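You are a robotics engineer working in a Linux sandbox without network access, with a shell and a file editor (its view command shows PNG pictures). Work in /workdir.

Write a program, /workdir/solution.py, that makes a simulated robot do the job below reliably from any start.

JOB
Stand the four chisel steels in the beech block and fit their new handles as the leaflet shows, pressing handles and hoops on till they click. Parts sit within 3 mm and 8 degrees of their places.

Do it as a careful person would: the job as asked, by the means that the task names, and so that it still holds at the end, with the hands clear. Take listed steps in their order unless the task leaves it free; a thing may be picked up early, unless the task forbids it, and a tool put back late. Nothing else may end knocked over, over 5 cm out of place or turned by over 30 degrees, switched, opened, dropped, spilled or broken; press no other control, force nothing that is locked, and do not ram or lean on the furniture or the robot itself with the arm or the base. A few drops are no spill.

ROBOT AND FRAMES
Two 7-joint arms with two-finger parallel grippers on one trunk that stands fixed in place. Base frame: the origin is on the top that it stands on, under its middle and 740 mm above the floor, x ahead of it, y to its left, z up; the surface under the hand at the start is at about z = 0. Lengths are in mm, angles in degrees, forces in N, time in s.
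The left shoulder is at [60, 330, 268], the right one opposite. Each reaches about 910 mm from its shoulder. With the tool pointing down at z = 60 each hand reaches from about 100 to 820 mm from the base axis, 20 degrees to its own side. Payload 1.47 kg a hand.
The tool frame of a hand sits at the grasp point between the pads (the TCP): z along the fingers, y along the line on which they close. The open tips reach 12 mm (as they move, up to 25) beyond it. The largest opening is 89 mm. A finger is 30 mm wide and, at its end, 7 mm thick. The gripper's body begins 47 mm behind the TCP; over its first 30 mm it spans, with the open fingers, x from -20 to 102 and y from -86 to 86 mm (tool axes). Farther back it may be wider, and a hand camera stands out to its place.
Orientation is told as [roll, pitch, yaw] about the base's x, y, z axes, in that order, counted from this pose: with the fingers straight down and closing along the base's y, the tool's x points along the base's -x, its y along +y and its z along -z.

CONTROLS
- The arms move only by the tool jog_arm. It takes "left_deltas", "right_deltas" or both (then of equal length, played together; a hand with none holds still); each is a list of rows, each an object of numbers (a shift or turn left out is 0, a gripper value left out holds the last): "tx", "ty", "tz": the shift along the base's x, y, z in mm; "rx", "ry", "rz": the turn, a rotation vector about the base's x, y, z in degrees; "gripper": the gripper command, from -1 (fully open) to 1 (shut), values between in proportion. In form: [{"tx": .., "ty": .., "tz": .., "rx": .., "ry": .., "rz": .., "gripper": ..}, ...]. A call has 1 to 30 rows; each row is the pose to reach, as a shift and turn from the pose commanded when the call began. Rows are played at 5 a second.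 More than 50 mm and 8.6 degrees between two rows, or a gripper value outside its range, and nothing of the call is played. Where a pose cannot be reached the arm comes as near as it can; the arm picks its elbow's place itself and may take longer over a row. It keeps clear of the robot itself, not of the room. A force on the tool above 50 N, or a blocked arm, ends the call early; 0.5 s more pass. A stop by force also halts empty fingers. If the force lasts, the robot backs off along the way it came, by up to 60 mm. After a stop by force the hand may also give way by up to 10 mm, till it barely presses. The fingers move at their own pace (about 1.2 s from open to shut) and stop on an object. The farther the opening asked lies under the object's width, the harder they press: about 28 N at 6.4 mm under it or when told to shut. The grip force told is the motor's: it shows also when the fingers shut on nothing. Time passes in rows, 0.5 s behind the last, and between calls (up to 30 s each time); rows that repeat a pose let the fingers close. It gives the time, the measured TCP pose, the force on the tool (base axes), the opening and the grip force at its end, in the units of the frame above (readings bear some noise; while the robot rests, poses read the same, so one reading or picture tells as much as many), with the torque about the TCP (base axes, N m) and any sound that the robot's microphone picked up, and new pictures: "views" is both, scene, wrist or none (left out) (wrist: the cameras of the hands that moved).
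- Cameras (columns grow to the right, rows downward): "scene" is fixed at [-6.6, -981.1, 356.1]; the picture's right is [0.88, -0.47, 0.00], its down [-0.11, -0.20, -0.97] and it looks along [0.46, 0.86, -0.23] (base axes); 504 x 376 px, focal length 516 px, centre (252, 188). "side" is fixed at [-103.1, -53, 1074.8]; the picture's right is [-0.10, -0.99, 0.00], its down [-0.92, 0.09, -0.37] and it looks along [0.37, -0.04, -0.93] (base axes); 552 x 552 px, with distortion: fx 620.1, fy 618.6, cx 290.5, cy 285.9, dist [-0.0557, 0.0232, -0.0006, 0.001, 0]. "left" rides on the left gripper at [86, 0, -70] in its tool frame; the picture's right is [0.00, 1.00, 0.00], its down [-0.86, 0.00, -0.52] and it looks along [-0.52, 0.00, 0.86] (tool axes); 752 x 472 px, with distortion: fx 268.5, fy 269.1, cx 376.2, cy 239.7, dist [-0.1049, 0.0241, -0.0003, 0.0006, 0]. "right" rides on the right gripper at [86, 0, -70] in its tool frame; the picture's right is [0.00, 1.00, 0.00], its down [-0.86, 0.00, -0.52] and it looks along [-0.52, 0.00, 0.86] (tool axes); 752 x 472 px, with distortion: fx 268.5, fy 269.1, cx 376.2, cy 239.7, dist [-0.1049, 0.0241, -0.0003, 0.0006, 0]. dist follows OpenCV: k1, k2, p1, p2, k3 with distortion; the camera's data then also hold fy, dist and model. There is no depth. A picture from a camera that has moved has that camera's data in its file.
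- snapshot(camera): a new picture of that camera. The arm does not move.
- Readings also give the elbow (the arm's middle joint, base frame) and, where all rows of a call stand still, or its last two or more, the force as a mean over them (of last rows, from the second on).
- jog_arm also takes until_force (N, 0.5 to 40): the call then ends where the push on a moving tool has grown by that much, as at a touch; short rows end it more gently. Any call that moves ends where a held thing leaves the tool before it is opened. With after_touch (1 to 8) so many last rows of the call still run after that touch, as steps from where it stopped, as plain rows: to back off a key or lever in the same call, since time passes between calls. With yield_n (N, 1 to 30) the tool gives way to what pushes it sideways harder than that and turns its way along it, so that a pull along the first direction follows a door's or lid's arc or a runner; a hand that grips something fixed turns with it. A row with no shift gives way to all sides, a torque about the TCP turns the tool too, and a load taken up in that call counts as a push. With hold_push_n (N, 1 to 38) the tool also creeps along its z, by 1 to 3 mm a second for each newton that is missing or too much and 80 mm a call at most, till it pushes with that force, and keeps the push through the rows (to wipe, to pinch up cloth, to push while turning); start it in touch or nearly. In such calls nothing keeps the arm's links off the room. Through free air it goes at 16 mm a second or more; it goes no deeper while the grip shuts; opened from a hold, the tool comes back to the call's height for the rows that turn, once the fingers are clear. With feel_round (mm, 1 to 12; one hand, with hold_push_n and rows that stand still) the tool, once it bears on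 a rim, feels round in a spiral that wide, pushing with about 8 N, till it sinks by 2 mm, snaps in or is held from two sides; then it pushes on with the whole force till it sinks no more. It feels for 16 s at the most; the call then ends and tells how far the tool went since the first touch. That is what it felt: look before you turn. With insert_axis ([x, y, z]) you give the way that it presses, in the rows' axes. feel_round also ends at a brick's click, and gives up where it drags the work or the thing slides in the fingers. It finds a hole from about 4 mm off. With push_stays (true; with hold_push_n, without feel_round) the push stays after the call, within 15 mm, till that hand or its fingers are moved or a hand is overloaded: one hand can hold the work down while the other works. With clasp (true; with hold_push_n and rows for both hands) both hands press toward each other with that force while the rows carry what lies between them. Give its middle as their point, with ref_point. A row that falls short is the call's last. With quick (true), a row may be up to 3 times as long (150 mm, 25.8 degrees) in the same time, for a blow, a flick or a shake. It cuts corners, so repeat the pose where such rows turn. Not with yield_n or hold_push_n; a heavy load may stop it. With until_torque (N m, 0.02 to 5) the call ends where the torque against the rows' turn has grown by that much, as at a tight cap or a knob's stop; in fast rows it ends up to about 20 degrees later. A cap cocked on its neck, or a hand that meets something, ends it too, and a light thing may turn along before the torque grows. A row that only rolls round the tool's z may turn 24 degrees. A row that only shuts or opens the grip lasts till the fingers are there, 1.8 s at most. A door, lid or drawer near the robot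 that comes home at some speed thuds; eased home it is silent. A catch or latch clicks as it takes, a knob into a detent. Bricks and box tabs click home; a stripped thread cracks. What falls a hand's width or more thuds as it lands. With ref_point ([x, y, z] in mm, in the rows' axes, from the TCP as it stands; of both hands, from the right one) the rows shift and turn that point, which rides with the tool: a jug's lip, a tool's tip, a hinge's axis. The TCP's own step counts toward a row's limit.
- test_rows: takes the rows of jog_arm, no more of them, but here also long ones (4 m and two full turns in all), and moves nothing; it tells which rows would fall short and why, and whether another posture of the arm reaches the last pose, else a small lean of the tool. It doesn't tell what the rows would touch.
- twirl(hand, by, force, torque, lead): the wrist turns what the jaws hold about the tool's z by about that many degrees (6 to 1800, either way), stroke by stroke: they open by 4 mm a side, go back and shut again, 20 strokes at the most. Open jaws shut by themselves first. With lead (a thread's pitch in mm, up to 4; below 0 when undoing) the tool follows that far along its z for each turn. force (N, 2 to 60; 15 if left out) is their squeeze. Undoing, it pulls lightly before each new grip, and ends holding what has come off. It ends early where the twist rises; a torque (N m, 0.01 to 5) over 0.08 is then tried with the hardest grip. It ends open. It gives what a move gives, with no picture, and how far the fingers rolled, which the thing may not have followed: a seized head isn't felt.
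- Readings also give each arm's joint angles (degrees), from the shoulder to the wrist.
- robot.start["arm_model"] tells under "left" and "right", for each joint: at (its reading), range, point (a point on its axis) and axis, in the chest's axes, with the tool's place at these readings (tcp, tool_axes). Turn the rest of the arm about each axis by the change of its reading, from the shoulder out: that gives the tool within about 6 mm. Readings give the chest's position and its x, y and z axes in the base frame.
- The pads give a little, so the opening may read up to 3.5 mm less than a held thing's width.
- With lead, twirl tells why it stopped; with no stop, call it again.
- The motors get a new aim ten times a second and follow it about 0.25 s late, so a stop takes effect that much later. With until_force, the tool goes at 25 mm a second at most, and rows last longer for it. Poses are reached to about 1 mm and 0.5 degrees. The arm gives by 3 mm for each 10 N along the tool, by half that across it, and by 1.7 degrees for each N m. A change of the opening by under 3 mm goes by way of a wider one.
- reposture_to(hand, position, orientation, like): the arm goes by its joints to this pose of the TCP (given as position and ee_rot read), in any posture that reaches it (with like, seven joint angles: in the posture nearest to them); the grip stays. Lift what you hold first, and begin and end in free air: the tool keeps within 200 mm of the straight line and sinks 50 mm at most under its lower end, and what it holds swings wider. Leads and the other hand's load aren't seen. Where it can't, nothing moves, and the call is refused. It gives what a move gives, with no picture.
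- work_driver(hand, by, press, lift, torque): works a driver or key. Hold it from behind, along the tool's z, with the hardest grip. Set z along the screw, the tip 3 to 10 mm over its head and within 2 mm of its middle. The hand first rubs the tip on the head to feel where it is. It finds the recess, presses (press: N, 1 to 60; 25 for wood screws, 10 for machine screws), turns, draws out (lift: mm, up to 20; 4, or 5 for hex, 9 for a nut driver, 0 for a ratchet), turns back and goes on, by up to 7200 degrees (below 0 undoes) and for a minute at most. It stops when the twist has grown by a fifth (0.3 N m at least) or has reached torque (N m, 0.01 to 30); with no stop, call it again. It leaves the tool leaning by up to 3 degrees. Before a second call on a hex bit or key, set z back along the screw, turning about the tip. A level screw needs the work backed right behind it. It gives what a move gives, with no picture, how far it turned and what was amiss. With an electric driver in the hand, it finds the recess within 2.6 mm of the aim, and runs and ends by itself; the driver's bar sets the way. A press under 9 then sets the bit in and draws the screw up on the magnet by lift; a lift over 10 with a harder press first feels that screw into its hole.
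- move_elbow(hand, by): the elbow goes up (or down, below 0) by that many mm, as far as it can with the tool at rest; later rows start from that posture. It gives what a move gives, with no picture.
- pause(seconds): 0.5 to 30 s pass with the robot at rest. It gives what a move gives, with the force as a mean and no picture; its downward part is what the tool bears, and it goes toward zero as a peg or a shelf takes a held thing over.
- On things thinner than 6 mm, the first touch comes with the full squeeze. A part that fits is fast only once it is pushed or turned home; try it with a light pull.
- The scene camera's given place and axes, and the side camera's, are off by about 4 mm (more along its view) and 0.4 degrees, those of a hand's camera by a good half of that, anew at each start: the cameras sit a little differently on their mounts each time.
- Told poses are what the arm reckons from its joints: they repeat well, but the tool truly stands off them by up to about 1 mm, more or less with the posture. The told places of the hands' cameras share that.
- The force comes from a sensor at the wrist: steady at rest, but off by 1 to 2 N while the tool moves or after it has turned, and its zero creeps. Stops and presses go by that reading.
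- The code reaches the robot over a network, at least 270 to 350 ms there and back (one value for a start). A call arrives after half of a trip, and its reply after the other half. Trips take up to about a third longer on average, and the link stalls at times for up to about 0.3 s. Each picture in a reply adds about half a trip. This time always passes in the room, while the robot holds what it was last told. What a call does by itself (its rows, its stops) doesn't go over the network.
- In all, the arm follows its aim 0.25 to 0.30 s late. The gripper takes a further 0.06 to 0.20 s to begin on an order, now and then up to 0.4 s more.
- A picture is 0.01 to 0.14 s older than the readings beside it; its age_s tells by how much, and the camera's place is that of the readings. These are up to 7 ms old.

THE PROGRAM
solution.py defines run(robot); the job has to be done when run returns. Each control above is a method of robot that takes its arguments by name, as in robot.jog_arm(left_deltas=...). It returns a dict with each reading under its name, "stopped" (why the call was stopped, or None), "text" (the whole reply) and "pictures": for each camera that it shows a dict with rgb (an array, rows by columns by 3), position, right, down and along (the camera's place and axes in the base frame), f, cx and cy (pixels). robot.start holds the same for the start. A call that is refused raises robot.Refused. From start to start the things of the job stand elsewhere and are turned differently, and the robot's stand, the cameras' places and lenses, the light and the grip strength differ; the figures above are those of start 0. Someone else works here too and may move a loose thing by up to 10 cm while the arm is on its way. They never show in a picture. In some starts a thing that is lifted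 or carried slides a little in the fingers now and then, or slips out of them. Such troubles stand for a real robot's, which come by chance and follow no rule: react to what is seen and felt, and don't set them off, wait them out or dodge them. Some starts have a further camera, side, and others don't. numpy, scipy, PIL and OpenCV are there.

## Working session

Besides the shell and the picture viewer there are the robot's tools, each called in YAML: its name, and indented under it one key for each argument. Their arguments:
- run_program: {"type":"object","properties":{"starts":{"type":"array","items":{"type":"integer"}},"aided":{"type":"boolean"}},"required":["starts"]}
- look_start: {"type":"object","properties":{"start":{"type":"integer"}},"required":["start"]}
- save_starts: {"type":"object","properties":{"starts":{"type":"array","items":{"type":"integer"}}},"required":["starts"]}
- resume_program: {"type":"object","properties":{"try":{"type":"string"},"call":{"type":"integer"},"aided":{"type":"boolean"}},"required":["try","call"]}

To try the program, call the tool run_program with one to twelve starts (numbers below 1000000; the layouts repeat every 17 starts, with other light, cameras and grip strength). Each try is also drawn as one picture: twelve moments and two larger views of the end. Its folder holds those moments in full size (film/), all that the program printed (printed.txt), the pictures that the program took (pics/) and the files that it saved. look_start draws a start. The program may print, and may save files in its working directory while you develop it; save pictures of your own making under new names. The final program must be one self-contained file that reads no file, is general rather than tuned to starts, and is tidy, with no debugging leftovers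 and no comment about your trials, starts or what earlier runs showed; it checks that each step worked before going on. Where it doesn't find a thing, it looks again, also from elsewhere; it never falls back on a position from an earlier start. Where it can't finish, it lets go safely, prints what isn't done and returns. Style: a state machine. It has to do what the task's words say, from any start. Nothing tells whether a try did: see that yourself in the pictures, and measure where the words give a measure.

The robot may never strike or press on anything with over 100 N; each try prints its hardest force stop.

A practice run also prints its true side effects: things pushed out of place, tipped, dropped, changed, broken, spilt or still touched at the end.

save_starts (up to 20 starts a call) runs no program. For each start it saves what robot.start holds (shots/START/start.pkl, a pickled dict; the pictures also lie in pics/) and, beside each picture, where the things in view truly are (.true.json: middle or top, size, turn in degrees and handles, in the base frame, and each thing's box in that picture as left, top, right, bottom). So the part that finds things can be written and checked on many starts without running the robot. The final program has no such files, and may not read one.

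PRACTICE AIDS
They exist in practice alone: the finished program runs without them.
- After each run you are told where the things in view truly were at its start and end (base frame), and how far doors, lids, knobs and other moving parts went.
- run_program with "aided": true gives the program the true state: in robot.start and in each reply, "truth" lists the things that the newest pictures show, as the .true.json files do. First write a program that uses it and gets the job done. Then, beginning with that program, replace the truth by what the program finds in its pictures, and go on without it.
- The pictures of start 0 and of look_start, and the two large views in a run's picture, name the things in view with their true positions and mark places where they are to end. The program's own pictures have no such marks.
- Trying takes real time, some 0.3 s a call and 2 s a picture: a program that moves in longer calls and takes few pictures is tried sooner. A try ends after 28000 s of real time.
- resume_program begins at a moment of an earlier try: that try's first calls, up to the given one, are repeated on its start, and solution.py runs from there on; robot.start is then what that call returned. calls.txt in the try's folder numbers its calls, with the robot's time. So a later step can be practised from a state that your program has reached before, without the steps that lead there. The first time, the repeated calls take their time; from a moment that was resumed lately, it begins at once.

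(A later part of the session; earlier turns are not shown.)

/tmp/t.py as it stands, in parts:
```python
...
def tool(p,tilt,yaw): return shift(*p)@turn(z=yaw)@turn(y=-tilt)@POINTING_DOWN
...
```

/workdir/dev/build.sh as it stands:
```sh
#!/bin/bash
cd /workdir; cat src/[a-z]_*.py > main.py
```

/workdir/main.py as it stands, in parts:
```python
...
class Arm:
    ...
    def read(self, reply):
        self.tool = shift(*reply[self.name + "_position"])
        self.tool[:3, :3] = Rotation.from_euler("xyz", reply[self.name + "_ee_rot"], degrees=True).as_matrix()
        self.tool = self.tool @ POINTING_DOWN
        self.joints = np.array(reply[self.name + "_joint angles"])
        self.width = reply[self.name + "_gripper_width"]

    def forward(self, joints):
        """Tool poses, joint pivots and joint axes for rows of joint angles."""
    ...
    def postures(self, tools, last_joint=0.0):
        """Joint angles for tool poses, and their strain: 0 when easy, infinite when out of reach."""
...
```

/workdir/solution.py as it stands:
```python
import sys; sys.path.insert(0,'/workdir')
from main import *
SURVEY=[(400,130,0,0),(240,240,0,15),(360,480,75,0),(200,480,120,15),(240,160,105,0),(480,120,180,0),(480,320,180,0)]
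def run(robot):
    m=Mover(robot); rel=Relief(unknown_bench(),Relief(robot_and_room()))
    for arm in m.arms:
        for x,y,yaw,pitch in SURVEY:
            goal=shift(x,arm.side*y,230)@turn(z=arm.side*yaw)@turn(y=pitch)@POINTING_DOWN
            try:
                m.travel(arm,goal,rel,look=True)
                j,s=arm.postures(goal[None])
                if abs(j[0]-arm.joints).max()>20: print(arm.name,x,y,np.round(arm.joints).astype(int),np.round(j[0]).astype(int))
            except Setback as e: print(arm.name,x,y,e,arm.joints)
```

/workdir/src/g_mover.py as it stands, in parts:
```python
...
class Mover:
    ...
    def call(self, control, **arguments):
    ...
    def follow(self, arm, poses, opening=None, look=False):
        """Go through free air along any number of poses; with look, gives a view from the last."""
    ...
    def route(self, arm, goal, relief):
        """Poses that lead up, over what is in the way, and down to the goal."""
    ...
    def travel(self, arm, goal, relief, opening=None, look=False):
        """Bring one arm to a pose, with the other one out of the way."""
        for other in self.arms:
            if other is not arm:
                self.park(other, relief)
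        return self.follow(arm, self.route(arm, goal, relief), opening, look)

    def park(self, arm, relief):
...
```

run_program:
  starts: [34,35,36,37,38,39,40,41,42]

```text
start 34: the program ran to its end; ended at 55 s after 18 calls; force stops 0; side effects: none; picture: runs/013_start34/film.png
truly, at the start (base frame, mm): narrow chisel steel middle [469.0, 135.0, 88.0], turned -90.0 degrees; brass ferrule middle [468.0, 275.0, 20.0], turned -151.0 degrees; medium chisel steel middle [389.0, 215.0, 88.0], turned -90.0 degrees; brass ferrule middle [503.0, 96.0, 20.0], turned 45.0 degrees; wide chisel steel middle [469.0, 215.0, 88.0], turned -90.0 degrees; brass ferrule middle [233.0, -12.0, 20.0], turned -133.0 degrees; broadest chisel steel middle [483.0, 26.0, 19.0], turned -176.0 degrees; brass ferrule middle [166.0, 217.0, 8.0], turned -59.0 degrees; ash handle middle [351.0, -335.0, 69.0], turned -56.0 degrees; steel hoop middle [434.0, -87.0, 18.0], turned -14.0 degrees; boxwood handle middle [482.0, -314.0, 69.0], turned 111.0 degrees; steel hoop middle [523.0, -434.0, 14.0], turned -63.0 degrees; stained handle middle [158.0, -248.0, 15.0], turned -92.0 degrees; steel hoop middle [323.0, -442.0, 18.0], turned -139.0 degrees; walnut handle middle [259.0, -429.0, 69.0], turned 76.0 degrees; steel hoop middle [243.0, -140.0, 18.0], turned 48.0 degrees
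truly, at the end (base frame, mm): narrow chisel steel middle [469.0, 135.0, 88.0], turned -90.0 degrees; brass ferrule middle [468.0, 275.0, 20.0], turned -151.0 degrees; medium chisel steel middle [389.0, 215.0, 88.0], turned -90.0 degrees; brass ferrule middle [503.0, 96.0, 20.0], turned 45.0 degrees; wide chisel steel middle [469.0, 215.0, 88.0], turned -90.0 degrees; brass ferrule middle [233.0, -12.0, 20.0], turned -133.0 degrees; broadest chisel steel middle [483.0, 26.0, 19.0], turned -176.0 degrees; brass ferrule middle [166.0, 217.0, 8.0], turned -59.0 degrees; ash handle middle [351.0, -335.0, 69.0], turned -56.0 degrees; steel hoop middle [434.0, -87.0, 18.0], turned -14.0 degrees; boxwood handle middle [482.0, -314.0, 69.0], turned 111.0 degrees; steel hoop middle [523.0, -434.0, 14.0], turned -63.0 degrees; stained handle middle [158.0, -248.0, 15.0], turned -92.0 degrees; steel hoop middle [323.0, -442.0, 18.0], turned -139.0 degrees; walnut handle middle [259.0, -429.0, 69.0], turned 76.0 degrees; steel hoop middle [243.0, -140.0, 18.0], turned 48.0 degrees
left 400 130 [  52  -15  -20  132   -6   63 -145] [  30  -14    0  132    0   63 -150]
left 240 240 [  46  -47  -20  151   -6   87 -145] [  23  -44   -2  151    4   86 -159]
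left 360 480 [  14  -33  -36  141  -20   68 -114] [ -27  -26    0  142    0   65 -132]
left 200 480 [-16 -63 -34 156 -15  84 -91] [ -54  -51   -6  156    9   82 -120]
left 240 160 [ 21 -49  18 154  14  75 -46] [ 43 -47   0 155   0  73 -32]
left 480 120 [ -6   0  32 117   0  63  27] [ 27   0   0 117   0  63  27]
right 400 130 [  65  -17  -32  132  -10   64 -141] [  30  -14    0  132    0   63 -149]
right 240 240 [  56  -50  -28  151  -12   88 -139] [  23  -44   -2  151    4   86 -159]
right 360 480 [  24  -37  -43  140  -26   71 -108] [ -27  -26    0  142    0   65 -132]
right 200 480 [ -9 -68 -38 155 -20  86 -85] [ -54  -51   -6  156    9   82 -120]
right 480 120 [  4   0  22 117   0  63  26] [ 27   0   0 117   0  63  27]

start 35: the program ran to its end; ended at 56 s after 18 calls; force stops 0; side effects: none; picture: runs/013_start35/film.png
truly, at the start (base frame, mm): narrow chisel steel middle [419.0, 385.0, 88.0], turned -90.0 degrees; brass ferrule middle [314.0, 557.0, 8.0], turned -158.0 degrees; medium chisel steel middle [339.0, 465.0, 88.0], turned -90.0 degrees; brass ferrule middle [200.0, 133.0, 20.0], turned 141.0 degrees; wide chisel steel middle [419.0, 465.0, 88.0], turned -90.0 degrees; brass ferrule middle [379.0, 509.0, 20.0], turned -171.0 degrees; broadest chisel steel middle [458.0, 86.0, 19.0], turned -175.0 degrees; brass ferrule middle [397.0, 153.0, 20.0], turned 154.0 degrees; ash handle middle [123.0, -9.0, 57.0], turned 42.0 degrees; steel hoop middle [90.0, -209.0, 6.0], turned 66.0 degrees; boxwood handle middle [515.0, -101.0, 57.0], turned 74.0 degrees; steel hoop middle [410.0, 57.0, 18.0], turned 84.0 degrees; stained handle middle [459.0, -139.0, 69.0], turned -158.0 degrees; steel hoop middle [172.0, 219.0,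 18.0], turned -173.0 degrees; walnut handle middle [382.0, -140.0, 69.0], turned 137.0 degrees; steel hoop middle [364.0, 84.0, 18.0], turned -26.0 degrees
truly, at the end (base frame, mm): narrow chisel steel middle [419.0, 385.0, 88.0], turned -90.0 degrees; brass ferrule middle [314.0, 557.0, 8.0], turned -158.0 degrees; medium chisel steel middle [339.0, 465.0, 88.0], turned -90.0 degrees; brass ferrule middle [200.0, 133.0, 20.0], turned 141.0 degrees; wide chisel steel middle [419.0, 465.0, 88.0], turned -90.0 degrees; brass ferrule middle [379.0, 509.0, 20.0], turned -171.0 degrees; broadest chisel steel middle [458.0, 86.0, 19.0], turned -175.0 degrees; brass ferrule middle [397.0, 153.0, 20.0], turned 154.0 degrees; ash handle middle [123.0, -9.0, 57.0], turned 42.0 degrees; steel hoop middle [90.0, -209.0, 6.0], turned 66.0 degrees; boxwood handle middle [515.0, -101.0, 57.0], turned 74.0 degrees; steel hoop middle [410.0, 57.0, 18.0], turned 84.0 degrees; stained handle middle [459.0, -139.0, 69.0], turned -158.0 degrees; steel hoop middle [172.0, 219.0, 18.0], turned -173.0 degrees; walnut handle middle [382.0, -140.0, 69.0], turned 137.0 degrees; steel hoop middle [364.0, 84.0, 18.0], turned -26.0 degrees
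left 400 130 [ 106  -38  -63  129  -35   74 -120] [  30  -14    0  132    0   63 -150]
left 240 240 [  82  -66  -44  149  -26   96 -118] [  23  -44   -2  151    4   86 -159]
left 360 480 [ 50 -59 -56 138 -46  87 -90] [ -27  -26    0  142    0   65 -132]
left 200 480 [  9 -84 -46 154 -33  96 -67] [ -54  -51   -6  156    9   82 -119]
left 480 320 [ 22 -10 -20 127  -4  63   4] [  1  -9   0 127   0  63   1]
right 360 480 [  -1  -29  -23  142  -12   66 -121] [ -27  -26    0  142    0   65 -132]
right 200 480 [ -27  -58  -27  156   -8   82 -100] [ -54  -51   -6  156    9   82 -120]
right 240 160 [  8 -54  28 153  23  78 -55] [ 43 -47   0 155   0  72 -32]
right 480 120 [-36   0  63 116   0  64  27] [ 27   0   0 117   0  63  27]
right 480 320 [-46 -14  44 127  10  63  -7] [  1  -9   0 127   0  63   1]

start 36: the program ran to its end; ended at 55 s after 18 calls; force stops 0; side effects: none; picture: runs/013_start36/film.png
truly, at the start (base frame, mm): narrow chisel steel middle [469.0, 235.0, 88.0], turned -90.0 degrees; brass ferrule middle [423.0, 69.0, 20.0], turned -119.0 degrees; medium chisel steel middle [389.0, 315.0, 88.0], turned -90.0 degrees; brass ferrule middle [462.0, 177.0, 20.0], turned 162.0 degrees; wide chisel steel middle [469.0, 315.0, 88.0], turned -90.0 degrees; brass ferrule middle [562.0, 328.0, 8.0], turned -28.0 degrees; broadest chisel steel middle [506.0, 377.0, 17.0], turned -94.0 degrees; brass ferrule middle [231.0, 63.0, 20.0], turned 144.0 degrees; ash handle middle [458.0, -448.0, 15.0], turned 175.0 degrees; steel hoop middle [414.0, -127.0, 18.0], turned -16.0 degrees; boxwood handle middle [453.0, -257.0, 69.0], turned -126.0 degrees; steel hoop middle [247.0, -43.0, 18.0], turned 125.0 degrees; stained handle middle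 [565.0, -251.0, 57.0], turned 45.0 degrees; steel hoop middle [523.0, -326.0, 14.0], turned -21.0 degrees; walnut handle middle [375.0, -249.0, 69.0], turned -117.0 degrees; steel hoop middle [208.0, -340.0, 14.0], turned 30.0 degrees
truly, at the end (base frame, mm): narrow chisel steel middle [469.0, 235.0, 88.0], turned -90.0 degrees; brass ferrule middle [423.0, 69.0, 20.0], turned -119.0 degrees; medium chisel steel middle [389.0, 315.0, 88.0], turned -90.0 degrees; brass ferrule middle [462.0, 177.0, 20.0], turned 162.0 degrees; wide chisel steel middle [469.0, 315.0, 88.0], turned -90.0 degrees; brass ferrule middle [562.0, 328.0, 8.0], turned -28.0 degrees; broadest chisel steel middle [506.0, 377.0, 17.0], turned -94.0 degrees; brass ferrule middle [231.0, 63.0, 20.0], turned 144.0 degrees; ash handle middle [458.0, -448.0, 15.0], turned 175.0 degrees; steel hoop middle [414.0, -127.0, 18.0], turned -16.0 degrees; boxwood handle middle [453.0, -257.0, 69.0], turned -126.0 degrees; steel hoop middle [247.0, -43.0, 18.0], turned 125.0 degrees; stained handle middle [565.0, -251.0, 57.0], turned 45.0 degrees; steel hoop middle [523.0, -326.0, 14.0], turned -21.0 degrees; walnut handle middle [375.0, -249.0, 69.0], turned -117.0 degrees; steel hoop middle [208.0, -340.0, 14.0], turned 30.0 degrees
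left 400 130 [  90  -25  -53  131  -22   67 -131] [  30  -14    0  132    0   63 -150]
left 240 240 [  71  -58  -38  150  -20   92 -127] [  23  -44   -2  151    4   86 -159]
left 360 480 [ 41 -50 -53 139 -38  79 -97] [ -26  -26    0  142    0   65 -132]
left 200 480 [  2 -76 -43 154 -28  91 -75] [ -54  -51   -6  156    9   82 -119]
right 400 130 [  57  -16  -25  132   -7   63 -143] [  30  -14    0  132    0   63 -150]
right 240 240 [  49  -48  -23  151   -8   87 -144] [  23  -44   -2  151    4   86 -159]
right 360 480 [  18  -34  -38  141  -22   69 -112] [ -27  -26    0  142    0   65 -132]
right 200 480 [-13 -65 -36 156 -17  85 -88] [ -54  -51   -6  156    9   82 -119]
right 480 120 [ -1   0  28 116   0  63  27] [ 27   0   0 117   0  63  27]

start 37: the program ran to its end; ended at 56 s after 18 calls; force stops 0; side effects: none; picture: runs/013_start37/film.png
truly, at the start (base frame, mm): narrow chisel steel middle [469.0, 235.0, 88.0], turned -90.0 degrees; brass ferrule middle [526.0, 243.0, 14.0], turned -76.0 degrees; medium chisel steel middle [389.0, 315.0, 88.0], turned -90.0 degrees; brass ferrule middle [217.0, 329.0, 20.0], turned 4.0 degrees; wide chisel steel middle [469.0, 315.0, 88.0], turned -90.0 degrees; brass ferrule middle [427.0, 365.0, 20.0], turned 178.0 degrees; broadest chisel steel middle [249.0, 96.0, 20.0], turned -148.0 degrees; brass ferrule middle [491.0, 109.0, 20.0], turned 115.0 degrees; ash handle middle [443.0, -261.0, 69.0], turned -43.0 degrees; steel hoop middle [251.0, -444.0, 6.0], turned 114.0 degrees; boxwood handle middle [218.0, -109.0, 69.0], turned -164.0 degrees; steel hoop middle [398.0, -429.0, 6.0], turned 4.0 degrees; stained handle middle [293.0, -238.0, 69.0], turned -29.0 degrees; steel hoop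 middle [461.0, -85.0, 18.0], turned 143.0 degrees; walnut handle middle [472.0, -371.0, 69.0], turned -118.0 degrees; steel hoop middle [463.0, -142.0, 18.0], turned 94.0 degrees
truly, at the end (base frame, mm): narrow chisel steel middle [469.0, 235.0, 88.0], turned -90.0 degrees; brass ferrule middle [526.0, 243.0, 14.0], turned -76.0 degrees; medium chisel steel middle [389.0, 315.0, 88.0], turned -90.0 degrees; brass ferrule middle [217.0, 329.0, 20.0], turned 4.0 degrees; wide chisel steel middle [469.0, 315.0, 88.0], turned -90.0 degrees; brass ferrule middle [427.0, 365.0, 20.0], turned 178.0 degrees; broadest chisel steel middle [249.0, 96.0, 20.0], turned -148.0 degrees; brass ferrule middle [491.0, 109.0, 20.0], turned 115.0 degrees; ash handle middle [443.0, -261.0, 69.0], turned -43.0 degrees; steel hoop middle [251.0, -444.0, 6.0], turned 114.0 degrees; boxwood handle middle [218.0, -109.0, 69.0], turned -164.0 degrees; steel hoop middle [398.0, -429.0, 6.0], turned 4.0 degrees; stained handle middle [293.0, -238.0, 69.0], turned -29.0 degrees; steel hoop middle [461.0, -85.0, 18.0], turned 143.0 degrees; walnut handle middle [472.0, -371.0, 69.0], turned -118.0 degrees; steel hoop middle [463.0, -142.0, 18.0], turned 94.0 degrees
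left 360 480 [  10  -32  -32  141  -18   67 -116] [ -27  -26    0  142    0   65 -132]
left 200 480 [-18 -62 -32 156 -13  83 -93] [ -54  -51   -6  156    9   82 -119]
left 240 160 [ 17 -50  21 154  17  76 -49] [ 43 -47   0 154   0  72 -32]
left 480 120 [-12   0  39 116   0  63  27] [ 27   0   0 117   0  63  26]
left 480 320 [-22 -10  22 127   4  63  -2] [  1  -9   0 127   0  63   1]
right 400 130 [  83  -22  -47  131  -18   65 -135] [  30  -14    0  132    0   63 -150]
right 240 240 [  67  -55  -36  150  -18   90 -131] [  23  -44   -2  151    4   86 -159]
right 360 480 [  36  -45  -51  139  -35   76 -100] [ -27  -26    0  142    0   65 -132]
right 200 480 [ -1 -74 -42 155 -26  90 -77] [ -54  -51   -6  156    9   82 -119]

start 38: the program ran to its end; ended at 56 s after 18 calls; force stops 0; side effects: none; picture: runs/013_start38/film.png
truly, at the start (base frame, mm): narrow chisel steel middle [469.0, 235.0, 88.0], turned -90.0 degrees; brass ferrule middle [388.0, 358.0, 20.0], turned 153.0 degrees; medium chisel steel middle [389.0, 315.0, 88.0], turned -90.0 degrees; brass ferrule middle [466.0, 17.0, 20.0], turned -176.0 degrees; wide chisel steel middle [469.0, 315.0, 88.0], turned -90.0 degrees; brass ferrule middle [340.0, 263.0, 20.0], turned -130.0 degrees; broadest chisel steel middle [423.0, 187.0, 19.0], turned 170.0 degrees; brass ferrule middle [235.0, 259.0, 20.0], turned 131.0 degrees; ash handle middle [220.0, -319.0, 69.0], turned -129.0 degrees; steel hoop middle [339.0, -198.0, 18.0], turned -81.0 degrees; boxwood handle middle [247.0, -133.0, 69.0], turned 15.0 degrees; steel hoop middle [437.0, -376.0, 18.0], turned -7.0 degrees; stained handle middle [232.0, -49.0, 69.0], turned -99.0 degrees; steel hoop middle [445.0, -251.0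, 18.0], turned -56.0 degrees; walnut handle middle [462.0, -74.0, 69.0], turned 120.0 degrees; steel hoop middle [252.0, -397.0, 14.0], turned 73.0 degrees
truly, at the end (base frame, mm): narrow chisel steel middle [469.0, 235.0, 88.0], turned -90.0 degrees; brass ferrule middle [388.0, 358.0, 20.0], turned 153.0 degrees; medium chisel steel middle [389.0, 315.0, 88.0], turned -90.0 degrees; brass ferrule middle [466.0, 17.0, 20.0], turned -176.0 degrees; wide chisel steel middle [469.0, 315.0, 88.0], turned -90.0 degrees; brass ferrule middle [340.0, 263.0, 20.0], turned -130.0 degrees; broadest chisel steel middle [423.0, 187.0, 19.0], turned 170.0 degrees; brass ferrule middle [235.0, 259.0, 20.0], turned 131.0 degrees; ash handle middle [220.0, -319.0, 69.0], turned -129.0 degrees; steel hoop middle [339.0, -198.0, 18.0], turned -81.0 degrees; boxwood handle middle [247.0, -133.0, 69.0], turned 15.0 degrees; steel hoop middle [437.0, -376.0, 18.0], turned -7.0 degrees; stained handle middle [232.0, -49.0, 69.0], turned -99.0 degrees; steel hoop middle [445.0, -251.0, 18.0], turned -56.0 degrees; walnut handle middle [462.0, -74.0, 69.0], turned 120.0 degrees; steel hoop middle [252.0, -397.0, 14.0], turned 73.0 degrees
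left 360 480 [  11  -32  -33  141  -18   68 -115] [ -26  -26    0  142    0   65 -131]
left 200 480 [-18 -63 -33 156 -14  83 -93] [ -54  -51   -6  156    9   82 -119]
left 240 160 [ 18 -50  20 154  16  75 -48] [ 43 -47   0 154   0  72 -32]
left 480 120 [-10   0  37 116   0  64  27] [ 27   0   0 116   0  63  26]
left 480 320 [-20 -10  20 127   4  63  -2] [  1  -9   0 127   0  63   1]
right 400 130 [  65  -17  -32  132  -10   63 -141] [  30  -14    0  132    0   63 -150]
right 240 240 [  56  -50  -28  151  -11   88 -139] [  23  -44   -2  151    4   86 -159]
right 360 480 [  25  -38  -43  140  -27   71 -108] [ -27  -26    0  142    0   65 -132]
right 200 480 [ -9 -68 -38 155 -20  86 -85] [ -54  -51   -6  156    9   82 -119]
right 480 120 [  4   0  22 117   0  63  27] [ 27   0   0 117   0  63  27]

start 39: the program ran to its end; ended at 58 s after 18 calls; force stops 0; side effects: none; picture: runs/013_start39/film.png
truly, at the start (base frame, mm): narrow chisel steel middle [469.0, 135.0, 88.0], turned -90.0 degrees; brass ferrule middle [393.0, 281.0, 20.0], turned 178.0 degrees; medium chisel steel middle [389.0, 215.0, 88.0], turned -90.0 degrees; brass ferrule middle [271.0, 304.0, 12.0], turned -1.0 degrees; wide chisel steel middle [469.0, 215.0, 88.0], turned -90.0 degrees; brass ferrule middle [288.0, 92.0, 20.0], turned 154.0 degrees; broadest chisel steel middle [234.0, -37.0, 16.0], turned -51.0 degrees; brass ferrule middle [171.0, 44.0, 8.0], turned 8.0 degrees; ash handle middle [157.0, -128.0, 15.0], turned 78.0 degrees; steel hoop middle [249.0, -366.0, 18.0], turned 14.0 degrees; boxwood handle middle [424.0, -391.0, 69.0], turned -143.0 degrees; steel hoop middle [152.0, -225.0, 6.0], turned 19.0 degrees; stained handle middle [430.0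, -182.0, 69.0], turned 146.0 degrees; steel hoop middle [470.0, -485.0, 18.0], turned -37.0 degrees; walnut handle middle [225.0, -481.0, 69.0], turned -178.0 degrees; steel hoop middle [181.0, -311.0, 6.0], turned 57.0 degrees
truly, at the end (base frame, mm): narrow chisel steel middle [469.0, 135.0, 88.0], turned -90.0 degrees; brass ferrule middle [393.0, 281.0, 20.0], turned 178.0 degrees; medium chisel steel middle [389.0, 215.0, 88.0], turned -90.0 degrees; brass ferrule middle [271.0, 304.0, 12.0], turned -1.0 degrees; wide chisel steel middle [469.0, 215.0, 88.0], turned -90.0 degrees; brass ferrule middle [288.0, 92.0, 20.0], turned 154.0 degrees; broadest chisel steel middle [234.0, -37.0, 16.0], turned -51.0 degrees; brass ferrule middle [171.0, 44.0, 8.0], turned 8.0 degrees; ash handle middle [157.0, -128.0, 15.0], turned 78.0 degrees; steel hoop middle [249.0, -366.0, 18.0], turned 14.0 degrees; boxwood handle middle [424.0, -391.0, 69.0], turned -143.0 degrees; steel hoop middle [152.0, -225.0, 6.0], turned 19.0 degrees; stained handle middle [430.0, -182.0, 69.0], turned 146.0 degrees; steel hoop middle [470.0, -485.0, 18.0], turned -37.0 degrees; walnut handle middle [225.0, -481.0, 69.0], turned -178.0 degrees; steel hoop middle [181.0, -311.0, 6.0], turned 57.0 degrees
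left 360 480 [  -1  -29  -23  141  -12   66 -121] [ -27  -26    0  142    0   65 -132]
left 200 480 [ -27  -58  -27  156   -8   82 -100] [ -54  -51   -6  156    9   82 -119]
left 240 160 [  7 -54  28 153  23  78 -55] [ 43 -47   0 155   0  72 -32]
left 480 120 [-35   0  61 116   0  64  27] [ 27   0   0 117   0  63  27]
left 480 320 [-46 -13  44 127  11  63  -7] [  1  -9   0 127   0  63   1]
right 400 130 [   8  -15   21  132    6   63 -155] [  30  -14    0  132    0   63 -149]
right 240 160 [ -7 -61  37 152  32  84 -66] [ 43 -47   0 155   0  72 -32]
right 480 120 [-72 -35  84 114  37  74  -1] [ 27   0   0 117   0  63  27]
right 480 320 [-76 -30  68 125  29  70 -22] [  1  -9   0 127   0  63   1]

start 40: the program ran to its end; ended at 55 s after 18 calls; force stops 0; side effects: none; picture: runs/013_start40/film.png
truly, at the start (base frame, mm): narrow chisel steel middle [469.0, 235.0, 88.0], turned -90.0 degrees; brass ferrule middle [263.0, 346.0, 20.0], turned 100.0 degrees; medium chisel steel middle [389.0, 315.0, 88.0], turned -90.0 degrees; brass ferrule middle [251.0, -27.0, 20.0], turned -47.0 degrees; wide chisel steel middle [469.0, 315.0, 88.0], turned -90.0 degrees; brass ferrule middle [242.0, 198.0, 20.0], turned -90.0 degrees; broadest chisel steel middle [217.0, 154.0, 15.0], turned -123.0 degrees; brass ferrule middle [422.0, 13.0, 20.0], turned -170.0 degrees; ash handle middle [534.0, -252.0, 57.0], turned -85.0 degrees; steel hoop middle [471.0, -340.0, 18.0], turned -104.0 degrees; boxwood handle middle [496.0, -133.0, 69.0], turned -96.0 degrees; steel hoop middle [182.0, -341.0, 6.0], turned -85.0 degrees; stained handle middle [171.0, -171.0, 57.0], turned 102.0 degrees; steel hoop middle [244.0, -96.0, 18.0], turned -145.0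 degrees; walnut handle middle [433.0, -47.0, 69.0], turned 2.0 degrees; steel hoop middle [371.0, -220.0, 18.0], turned -156.0 degrees
truly, at the end (base frame, mm): narrow chisel steel middle [469.0, 235.0, 88.0], turned -90.0 degrees; brass ferrule middle [263.0, 346.0, 20.0], turned 100.0 degrees; medium chisel steel middle [389.0, 315.0, 88.0], turned -90.0 degrees; brass ferrule middle [251.0, -27.0, 20.0], turned -47.0 degrees; wide chisel steel middle [469.0, 315.0, 88.0], turned -90.0 degrees; brass ferrule middle [242.0, 198.0, 20.0], turned -90.0 degrees; broadest chisel steel middle [217.0, 154.0, 15.0], turned -123.0 degrees; brass ferrule middle [422.0, 13.0, 20.0], turned -170.0 degrees; ash handle middle [534.0, -252.0, 57.0], turned -85.0 degrees; steel hoop middle [471.0, -340.0, 18.0], turned -104.0 degrees; boxwood handle middle [496.0, -133.0, 69.0], turned -96.0 degrees; steel hoop middle [182.0, -341.0, 6.0], turned -85.0 degrees; stained handle middle [171.0, -171.0, 57.0], turned 102.0 degrees; steel hoop middle [244.0, -96.0, 18.0], turned -145.0 degrees; walnut handle middle [433.0, -47.0, 69.0], turned 2.0 degrees; steel hoop middle [371.0, -220.0, 18.0], turned -156.0 degrees
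left 360 480 [  11  -32  -32  141  -18   67 -116] [ -27  -26    0  142    0   65 -132]
left 200 480 [-18 -62 -33 156 -14  83 -93] [ -54  -51   -6  156    9   82 -119]
left 240 160 [ 17 -50  20 154  16  75 -49] [ 43 -47   0 154   0  72 -32]
left 480 120 [-11   0  37 117   0  63  26] [ 27   0   0 117   0  63  27]
left 480 320 [-21 -10  21 127   4  63  -2] [  1  -9   0 127   0  63   1]
right 400 130 [  67  -18  -34  132  -11   64 -140] [  30  -14    0  132    0   63 -150]
right 240 240 [  57  -51  -29  151  -12   88 -138] [  23  -44   -2  151    4   86 -159]
right 360 480 [  26  -38  -44  140  -27   72 -107] [ -27  -26    0  142    0   65 -132]
right 200 480 [ -8 -68 -39 155 -20  86 -84] [ -54  -51   -6  156    9   82 -119]
right 480 120 [  5   0  21 116   0  63  27] [ 27   0   0 117   0  63  27]

start 41: the program ran to its end; ended at 54 s after 18 calls; force stops 0; side effects: none; picture: runs/013_start41/film.png
truly, at the start (base frame, mm): narrow chisel steel middle [469.0, 135.0, 88.0], turned -90.0 degrees; brass ferrule middle [171.0, 86.0, 8.0], turned 127.0 degrees; medium chisel steel middle [389.0, 215.0, 88.0], turned -90.0 degrees; brass ferrule middle [525.0, 162.0, 13.0], turned 63.0 degrees; wide chisel steel middle [469.0, 215.0, 88.0], turned -90.0 degrees; brass ferrule middle [546.0, 209.0, 8.0], turned 68.0 degrees; broadest chisel steel middle [502.0, 301.0, 10.0], turned -99.0 degrees; brass ferrule middle [156.0, 203.0, 8.0], turned -20.0 degrees; ash handle middle [447.0, -117.0, 69.0], turned 76.0 degrees; steel hoop middle [220.0, -146.0, 18.0], turned -157.0 degrees; boxwood handle middle [464.0, -238.0, 69.0], turned 21.0 degrees; steel hoop middle [414.0, -284.0, 18.0], turned 89.0 degrees; stained handle middle [466.0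, -59.0, 69.0], turned -174.0 degrees; steel hoop middle [208.0, -309.0, 14.0], turned 37.0 degrees; walnut handle middle [463.0, -183.0, 69.0], turned 71.0 degrees; steel hoop middle [244.0, -484.0, 18.0], turned -121.0 degrees
truly, at the end (base frame, mm): narrow chisel steel middle [469.0, 135.0, 88.0], turned -90.0 degrees; brass ferrule middle [171.0, 86.0, 8.0], turned 127.0 degrees; medium chisel steel middle [389.0, 215.0, 88.0], turned -90.0 degrees; brass ferrule middle [525.0, 162.0, 13.0], turned 63.0 degrees; wide chisel steel middle [469.0, 215.0, 88.0], turned -90.0 degrees; brass ferrule middle [546.0, 209.0, 8.0], turned 68.0 degrees; broadest chisel steel middle [502.0, 301.0, 10.0], turned -99.0 degrees; brass ferrule middle [156.0, 203.0, 8.0], turned -20.0 degrees; ash handle middle [447.0, -117.0, 69.0], turned 76.0 degrees; steel hoop middle [220.0, -146.0, 18.0], turned -157.0 degrees; boxwood handle middle [464.0, -238.0, 69.0], turned 21.0 degrees; steel hoop middle [414.0, -284.0, 18.0], turned 89.0 degrees; stained handle middle [466.0, -59.0, 69.0], turned -174.0 degrees; steel hoop middle [208.0, -309.0, 14.0], turned 37.0 degrees; walnut handle middle [463.0, -183.0, 69.0], turned 71.0 degrees; steel hoop middle [244.0, -484.0, 18.0], turned -121.0 degrees
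left 360 480 [  11  -32  -33  141  -18   68 -116] [ -27  -26    0  142    0   65 -132]
left 200 480 [-18 -62 -33 156 -14  83 -93] [ -54  -51   -6  156    9   82 -119]
left 240 160 [ 17 -50  21 154  16  75 -48] [ 43 -47   0 155   0  72 -32]
left 480 120 [-10   0  37 117   0  63  27] [ 27   0   0 117   0  63  27]
left 480 320 [-20 -10  21 127   4  63  -2] [  1  -9   0 127   0  63   1]
right 400 130 [  84  -22  -49  131  -18   66 -134] [  30  -14    0  132    0   63 -149]
right 240 240 [  68  -56  -36  150  -18   91 -130] [  23  -44   -2  151    4   86 -159]
right 360 480 [  37  -46  -51  139  -35   77 -100] [ -27  -26    0  142    0   65 -131]
right 200 480 [  0 -74 -42 155 -26  90 -77] [ -54  -51   -6  156    9   82 -119]

start 42: the program ran to its end; ended at 58 s after 18 calls; force stops 0; side effects: none; picture: runs/013_start42/film.png
truly, at the start (base frame, mm): narrow chisel steel middle [419.0, 285.0, 88.0], turned -90.0 degrees; brass ferrule middle [201.0, 386.0, 20.0], turned -105.0 degrees; medium chisel steel middle [339.0, 365.0, 88.0], turned -90.0 degrees; brass ferrule middle [517.0, 371.0, 8.0], turned -27.0 degrees; wide chisel steel middle [419.0, 365.0, 88.0], turned -90.0 degrees; brass ferrule middle [340.0, 417.0, 20.0], turned 70.0 degrees; broadest chisel steel middle [405.0, 484.0, 12.0], turned 11.0 degrees; brass ferrule middle [420.0, 216.0, 20.0], turned 94.0 degrees; ash handle middle [139.0, 66.0, 57.0], turned 143.0 degrees; steel hoop middle [200.0, 8.0, 18.0], turned 154.0 degrees; boxwood handle middle [413.0, -89.0, 69.0], turned 180.0 degrees; steel hoop middle [84.0, -210.0, 6.0], turned 93.0 degrees; stained handle middle [370.0, -198.0, 69.0], turned -174.0 degrees; steel hoop middle [334.0, -144.0, 18.0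], turned -40.0 degrees; walnut handle middle [452.0, -331.0, 69.0], turned -146.0 degrees; steel hoop middle [216.0, -348.0, 14.0], turned 32.0 degrees
truly, at the end (base frame, mm): narrow chisel steel middle [419.0, 285.0, 88.0], turned -90.0 degrees; brass ferrule middle [201.0, 386.0, 20.0], turned -105.0 degrees; medium chisel steel middle [339.0, 365.0, 88.0], turned -90.0 degrees; brass ferrule middle [517.0, 371.0, 8.0], turned -27.0 degrees; wide chisel steel middle [419.0, 365.0, 88.0], turned -90.0 degrees; brass ferrule middle [340.0, 417.0, 20.0], turned 70.0 degrees; broadest chisel steel middle [405.0, 484.0, 12.0], turned 11.0 degrees; brass ferrule middle [420.0, 216.0, 20.0], turned 94.0 degrees; ash handle middle [139.0, 66.0, 57.0], turned 143.0 degrees; steel hoop middle [200.0, 8.0, 18.0], turned 154.0 degrees; boxwood handle middle [413.0, -89.0, 69.0], turned 180.0 degrees; steel hoop middle [84.0, -210.0, 6.0], turned 93.0 degrees; stained handle middle [370.0, -198.0, 69.0], turned -174.0 degrees; steel hoop middle [334.0, -144.0, 18.0], turned -40.0 degrees; walnut handle middle [452.0, -331.0, 69.0], turned -146.0 degrees; steel hoop middle [216.0, -348.0, 14.0], turned 32.0 degrees
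left 400 130 [  61  -16  -28  132   -8   63 -142] [  30  -14    0  132    0   63 -150]
left 240 240 [  53  -49  -26  151  -10   87 -141] [  23  -44   -2  151    4   86 -159]
left 360 480 [  21  -36  -40  141  -24   70 -110] [ -27  -26    0  142    0   65 -132]
left 200 480 [-11 -66 -37 156 -19  85 -87] [ -54  -51   -6  156    9   82 -119]
left 480 120 [  2   0  24 116   0  64  26] [ 27   0   0 117   0  63  27]
right 360 480 [   8  -30  -30  141  -16   67 -118] [ -27  -26    0  142    0   65 -132]
right 200 480 [-20 -61 -31 156 -12  83 -94] [ -54  -51   -6  156    9   82 -119]
right 240 160 [ 15 -52  22 154  18  76 -50] [ 43 -47   0 155   0  72 -32]
right 480 120 [-17   0  44 117   0  63  27] [ 27   0   0 117   0  63  27]
right 480 320 [-26 -10  26 126   5  63  -3] [  1  -9   0 127   0  63   1]
```

```bash
cd /workdir; python3 - <<'E'
s=open('/workdir/src/g_mover.py').read()
s=s.replace("""        return self.follow(arm, self.route(arm, goal, relief), opening, look)
""","""        view = self.follow(arm, self.route(arm, goal, relief), opening, look)
        self.lift_elbow(arm)
        return view

    def lift_elbow(self, arm):
        \"\"\"Bring a sagging elbow up to where the planner reckons with it.\"\"\"
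        planned, strain = arm.postures(arm.tool[None], arm.joints[6])
        elbows = arm.forward(np.array([planned[0], arm.joints]))[1][:, 3, 2]
        if np.isfinite(strain[0]) and elbows[0] - elbows[1] > 20:
            self.call("move_elbow", hand=arm.name, by=float(elbows[0] - elbows[1]))
""")
open('/workdir/src/g_mover.py','w').write(s)
s=open('/workdir/solution.py').read()
s=s.replace("if abs(j[0]-arm.joints).max()>20: print(arm.name,x,y,np.round(arm.joints).astype(int),np.round(j[0]).astype(int))","out.append(int(arm.joints[2]))").replace("    for arm in m.arms:","    out=[]\n    for arm in m.arms:")+"    print(out)\n"
open('/workdir/solution.py','w').write(s)
E
bash dev/build.sh
```

```text
(no output)
```

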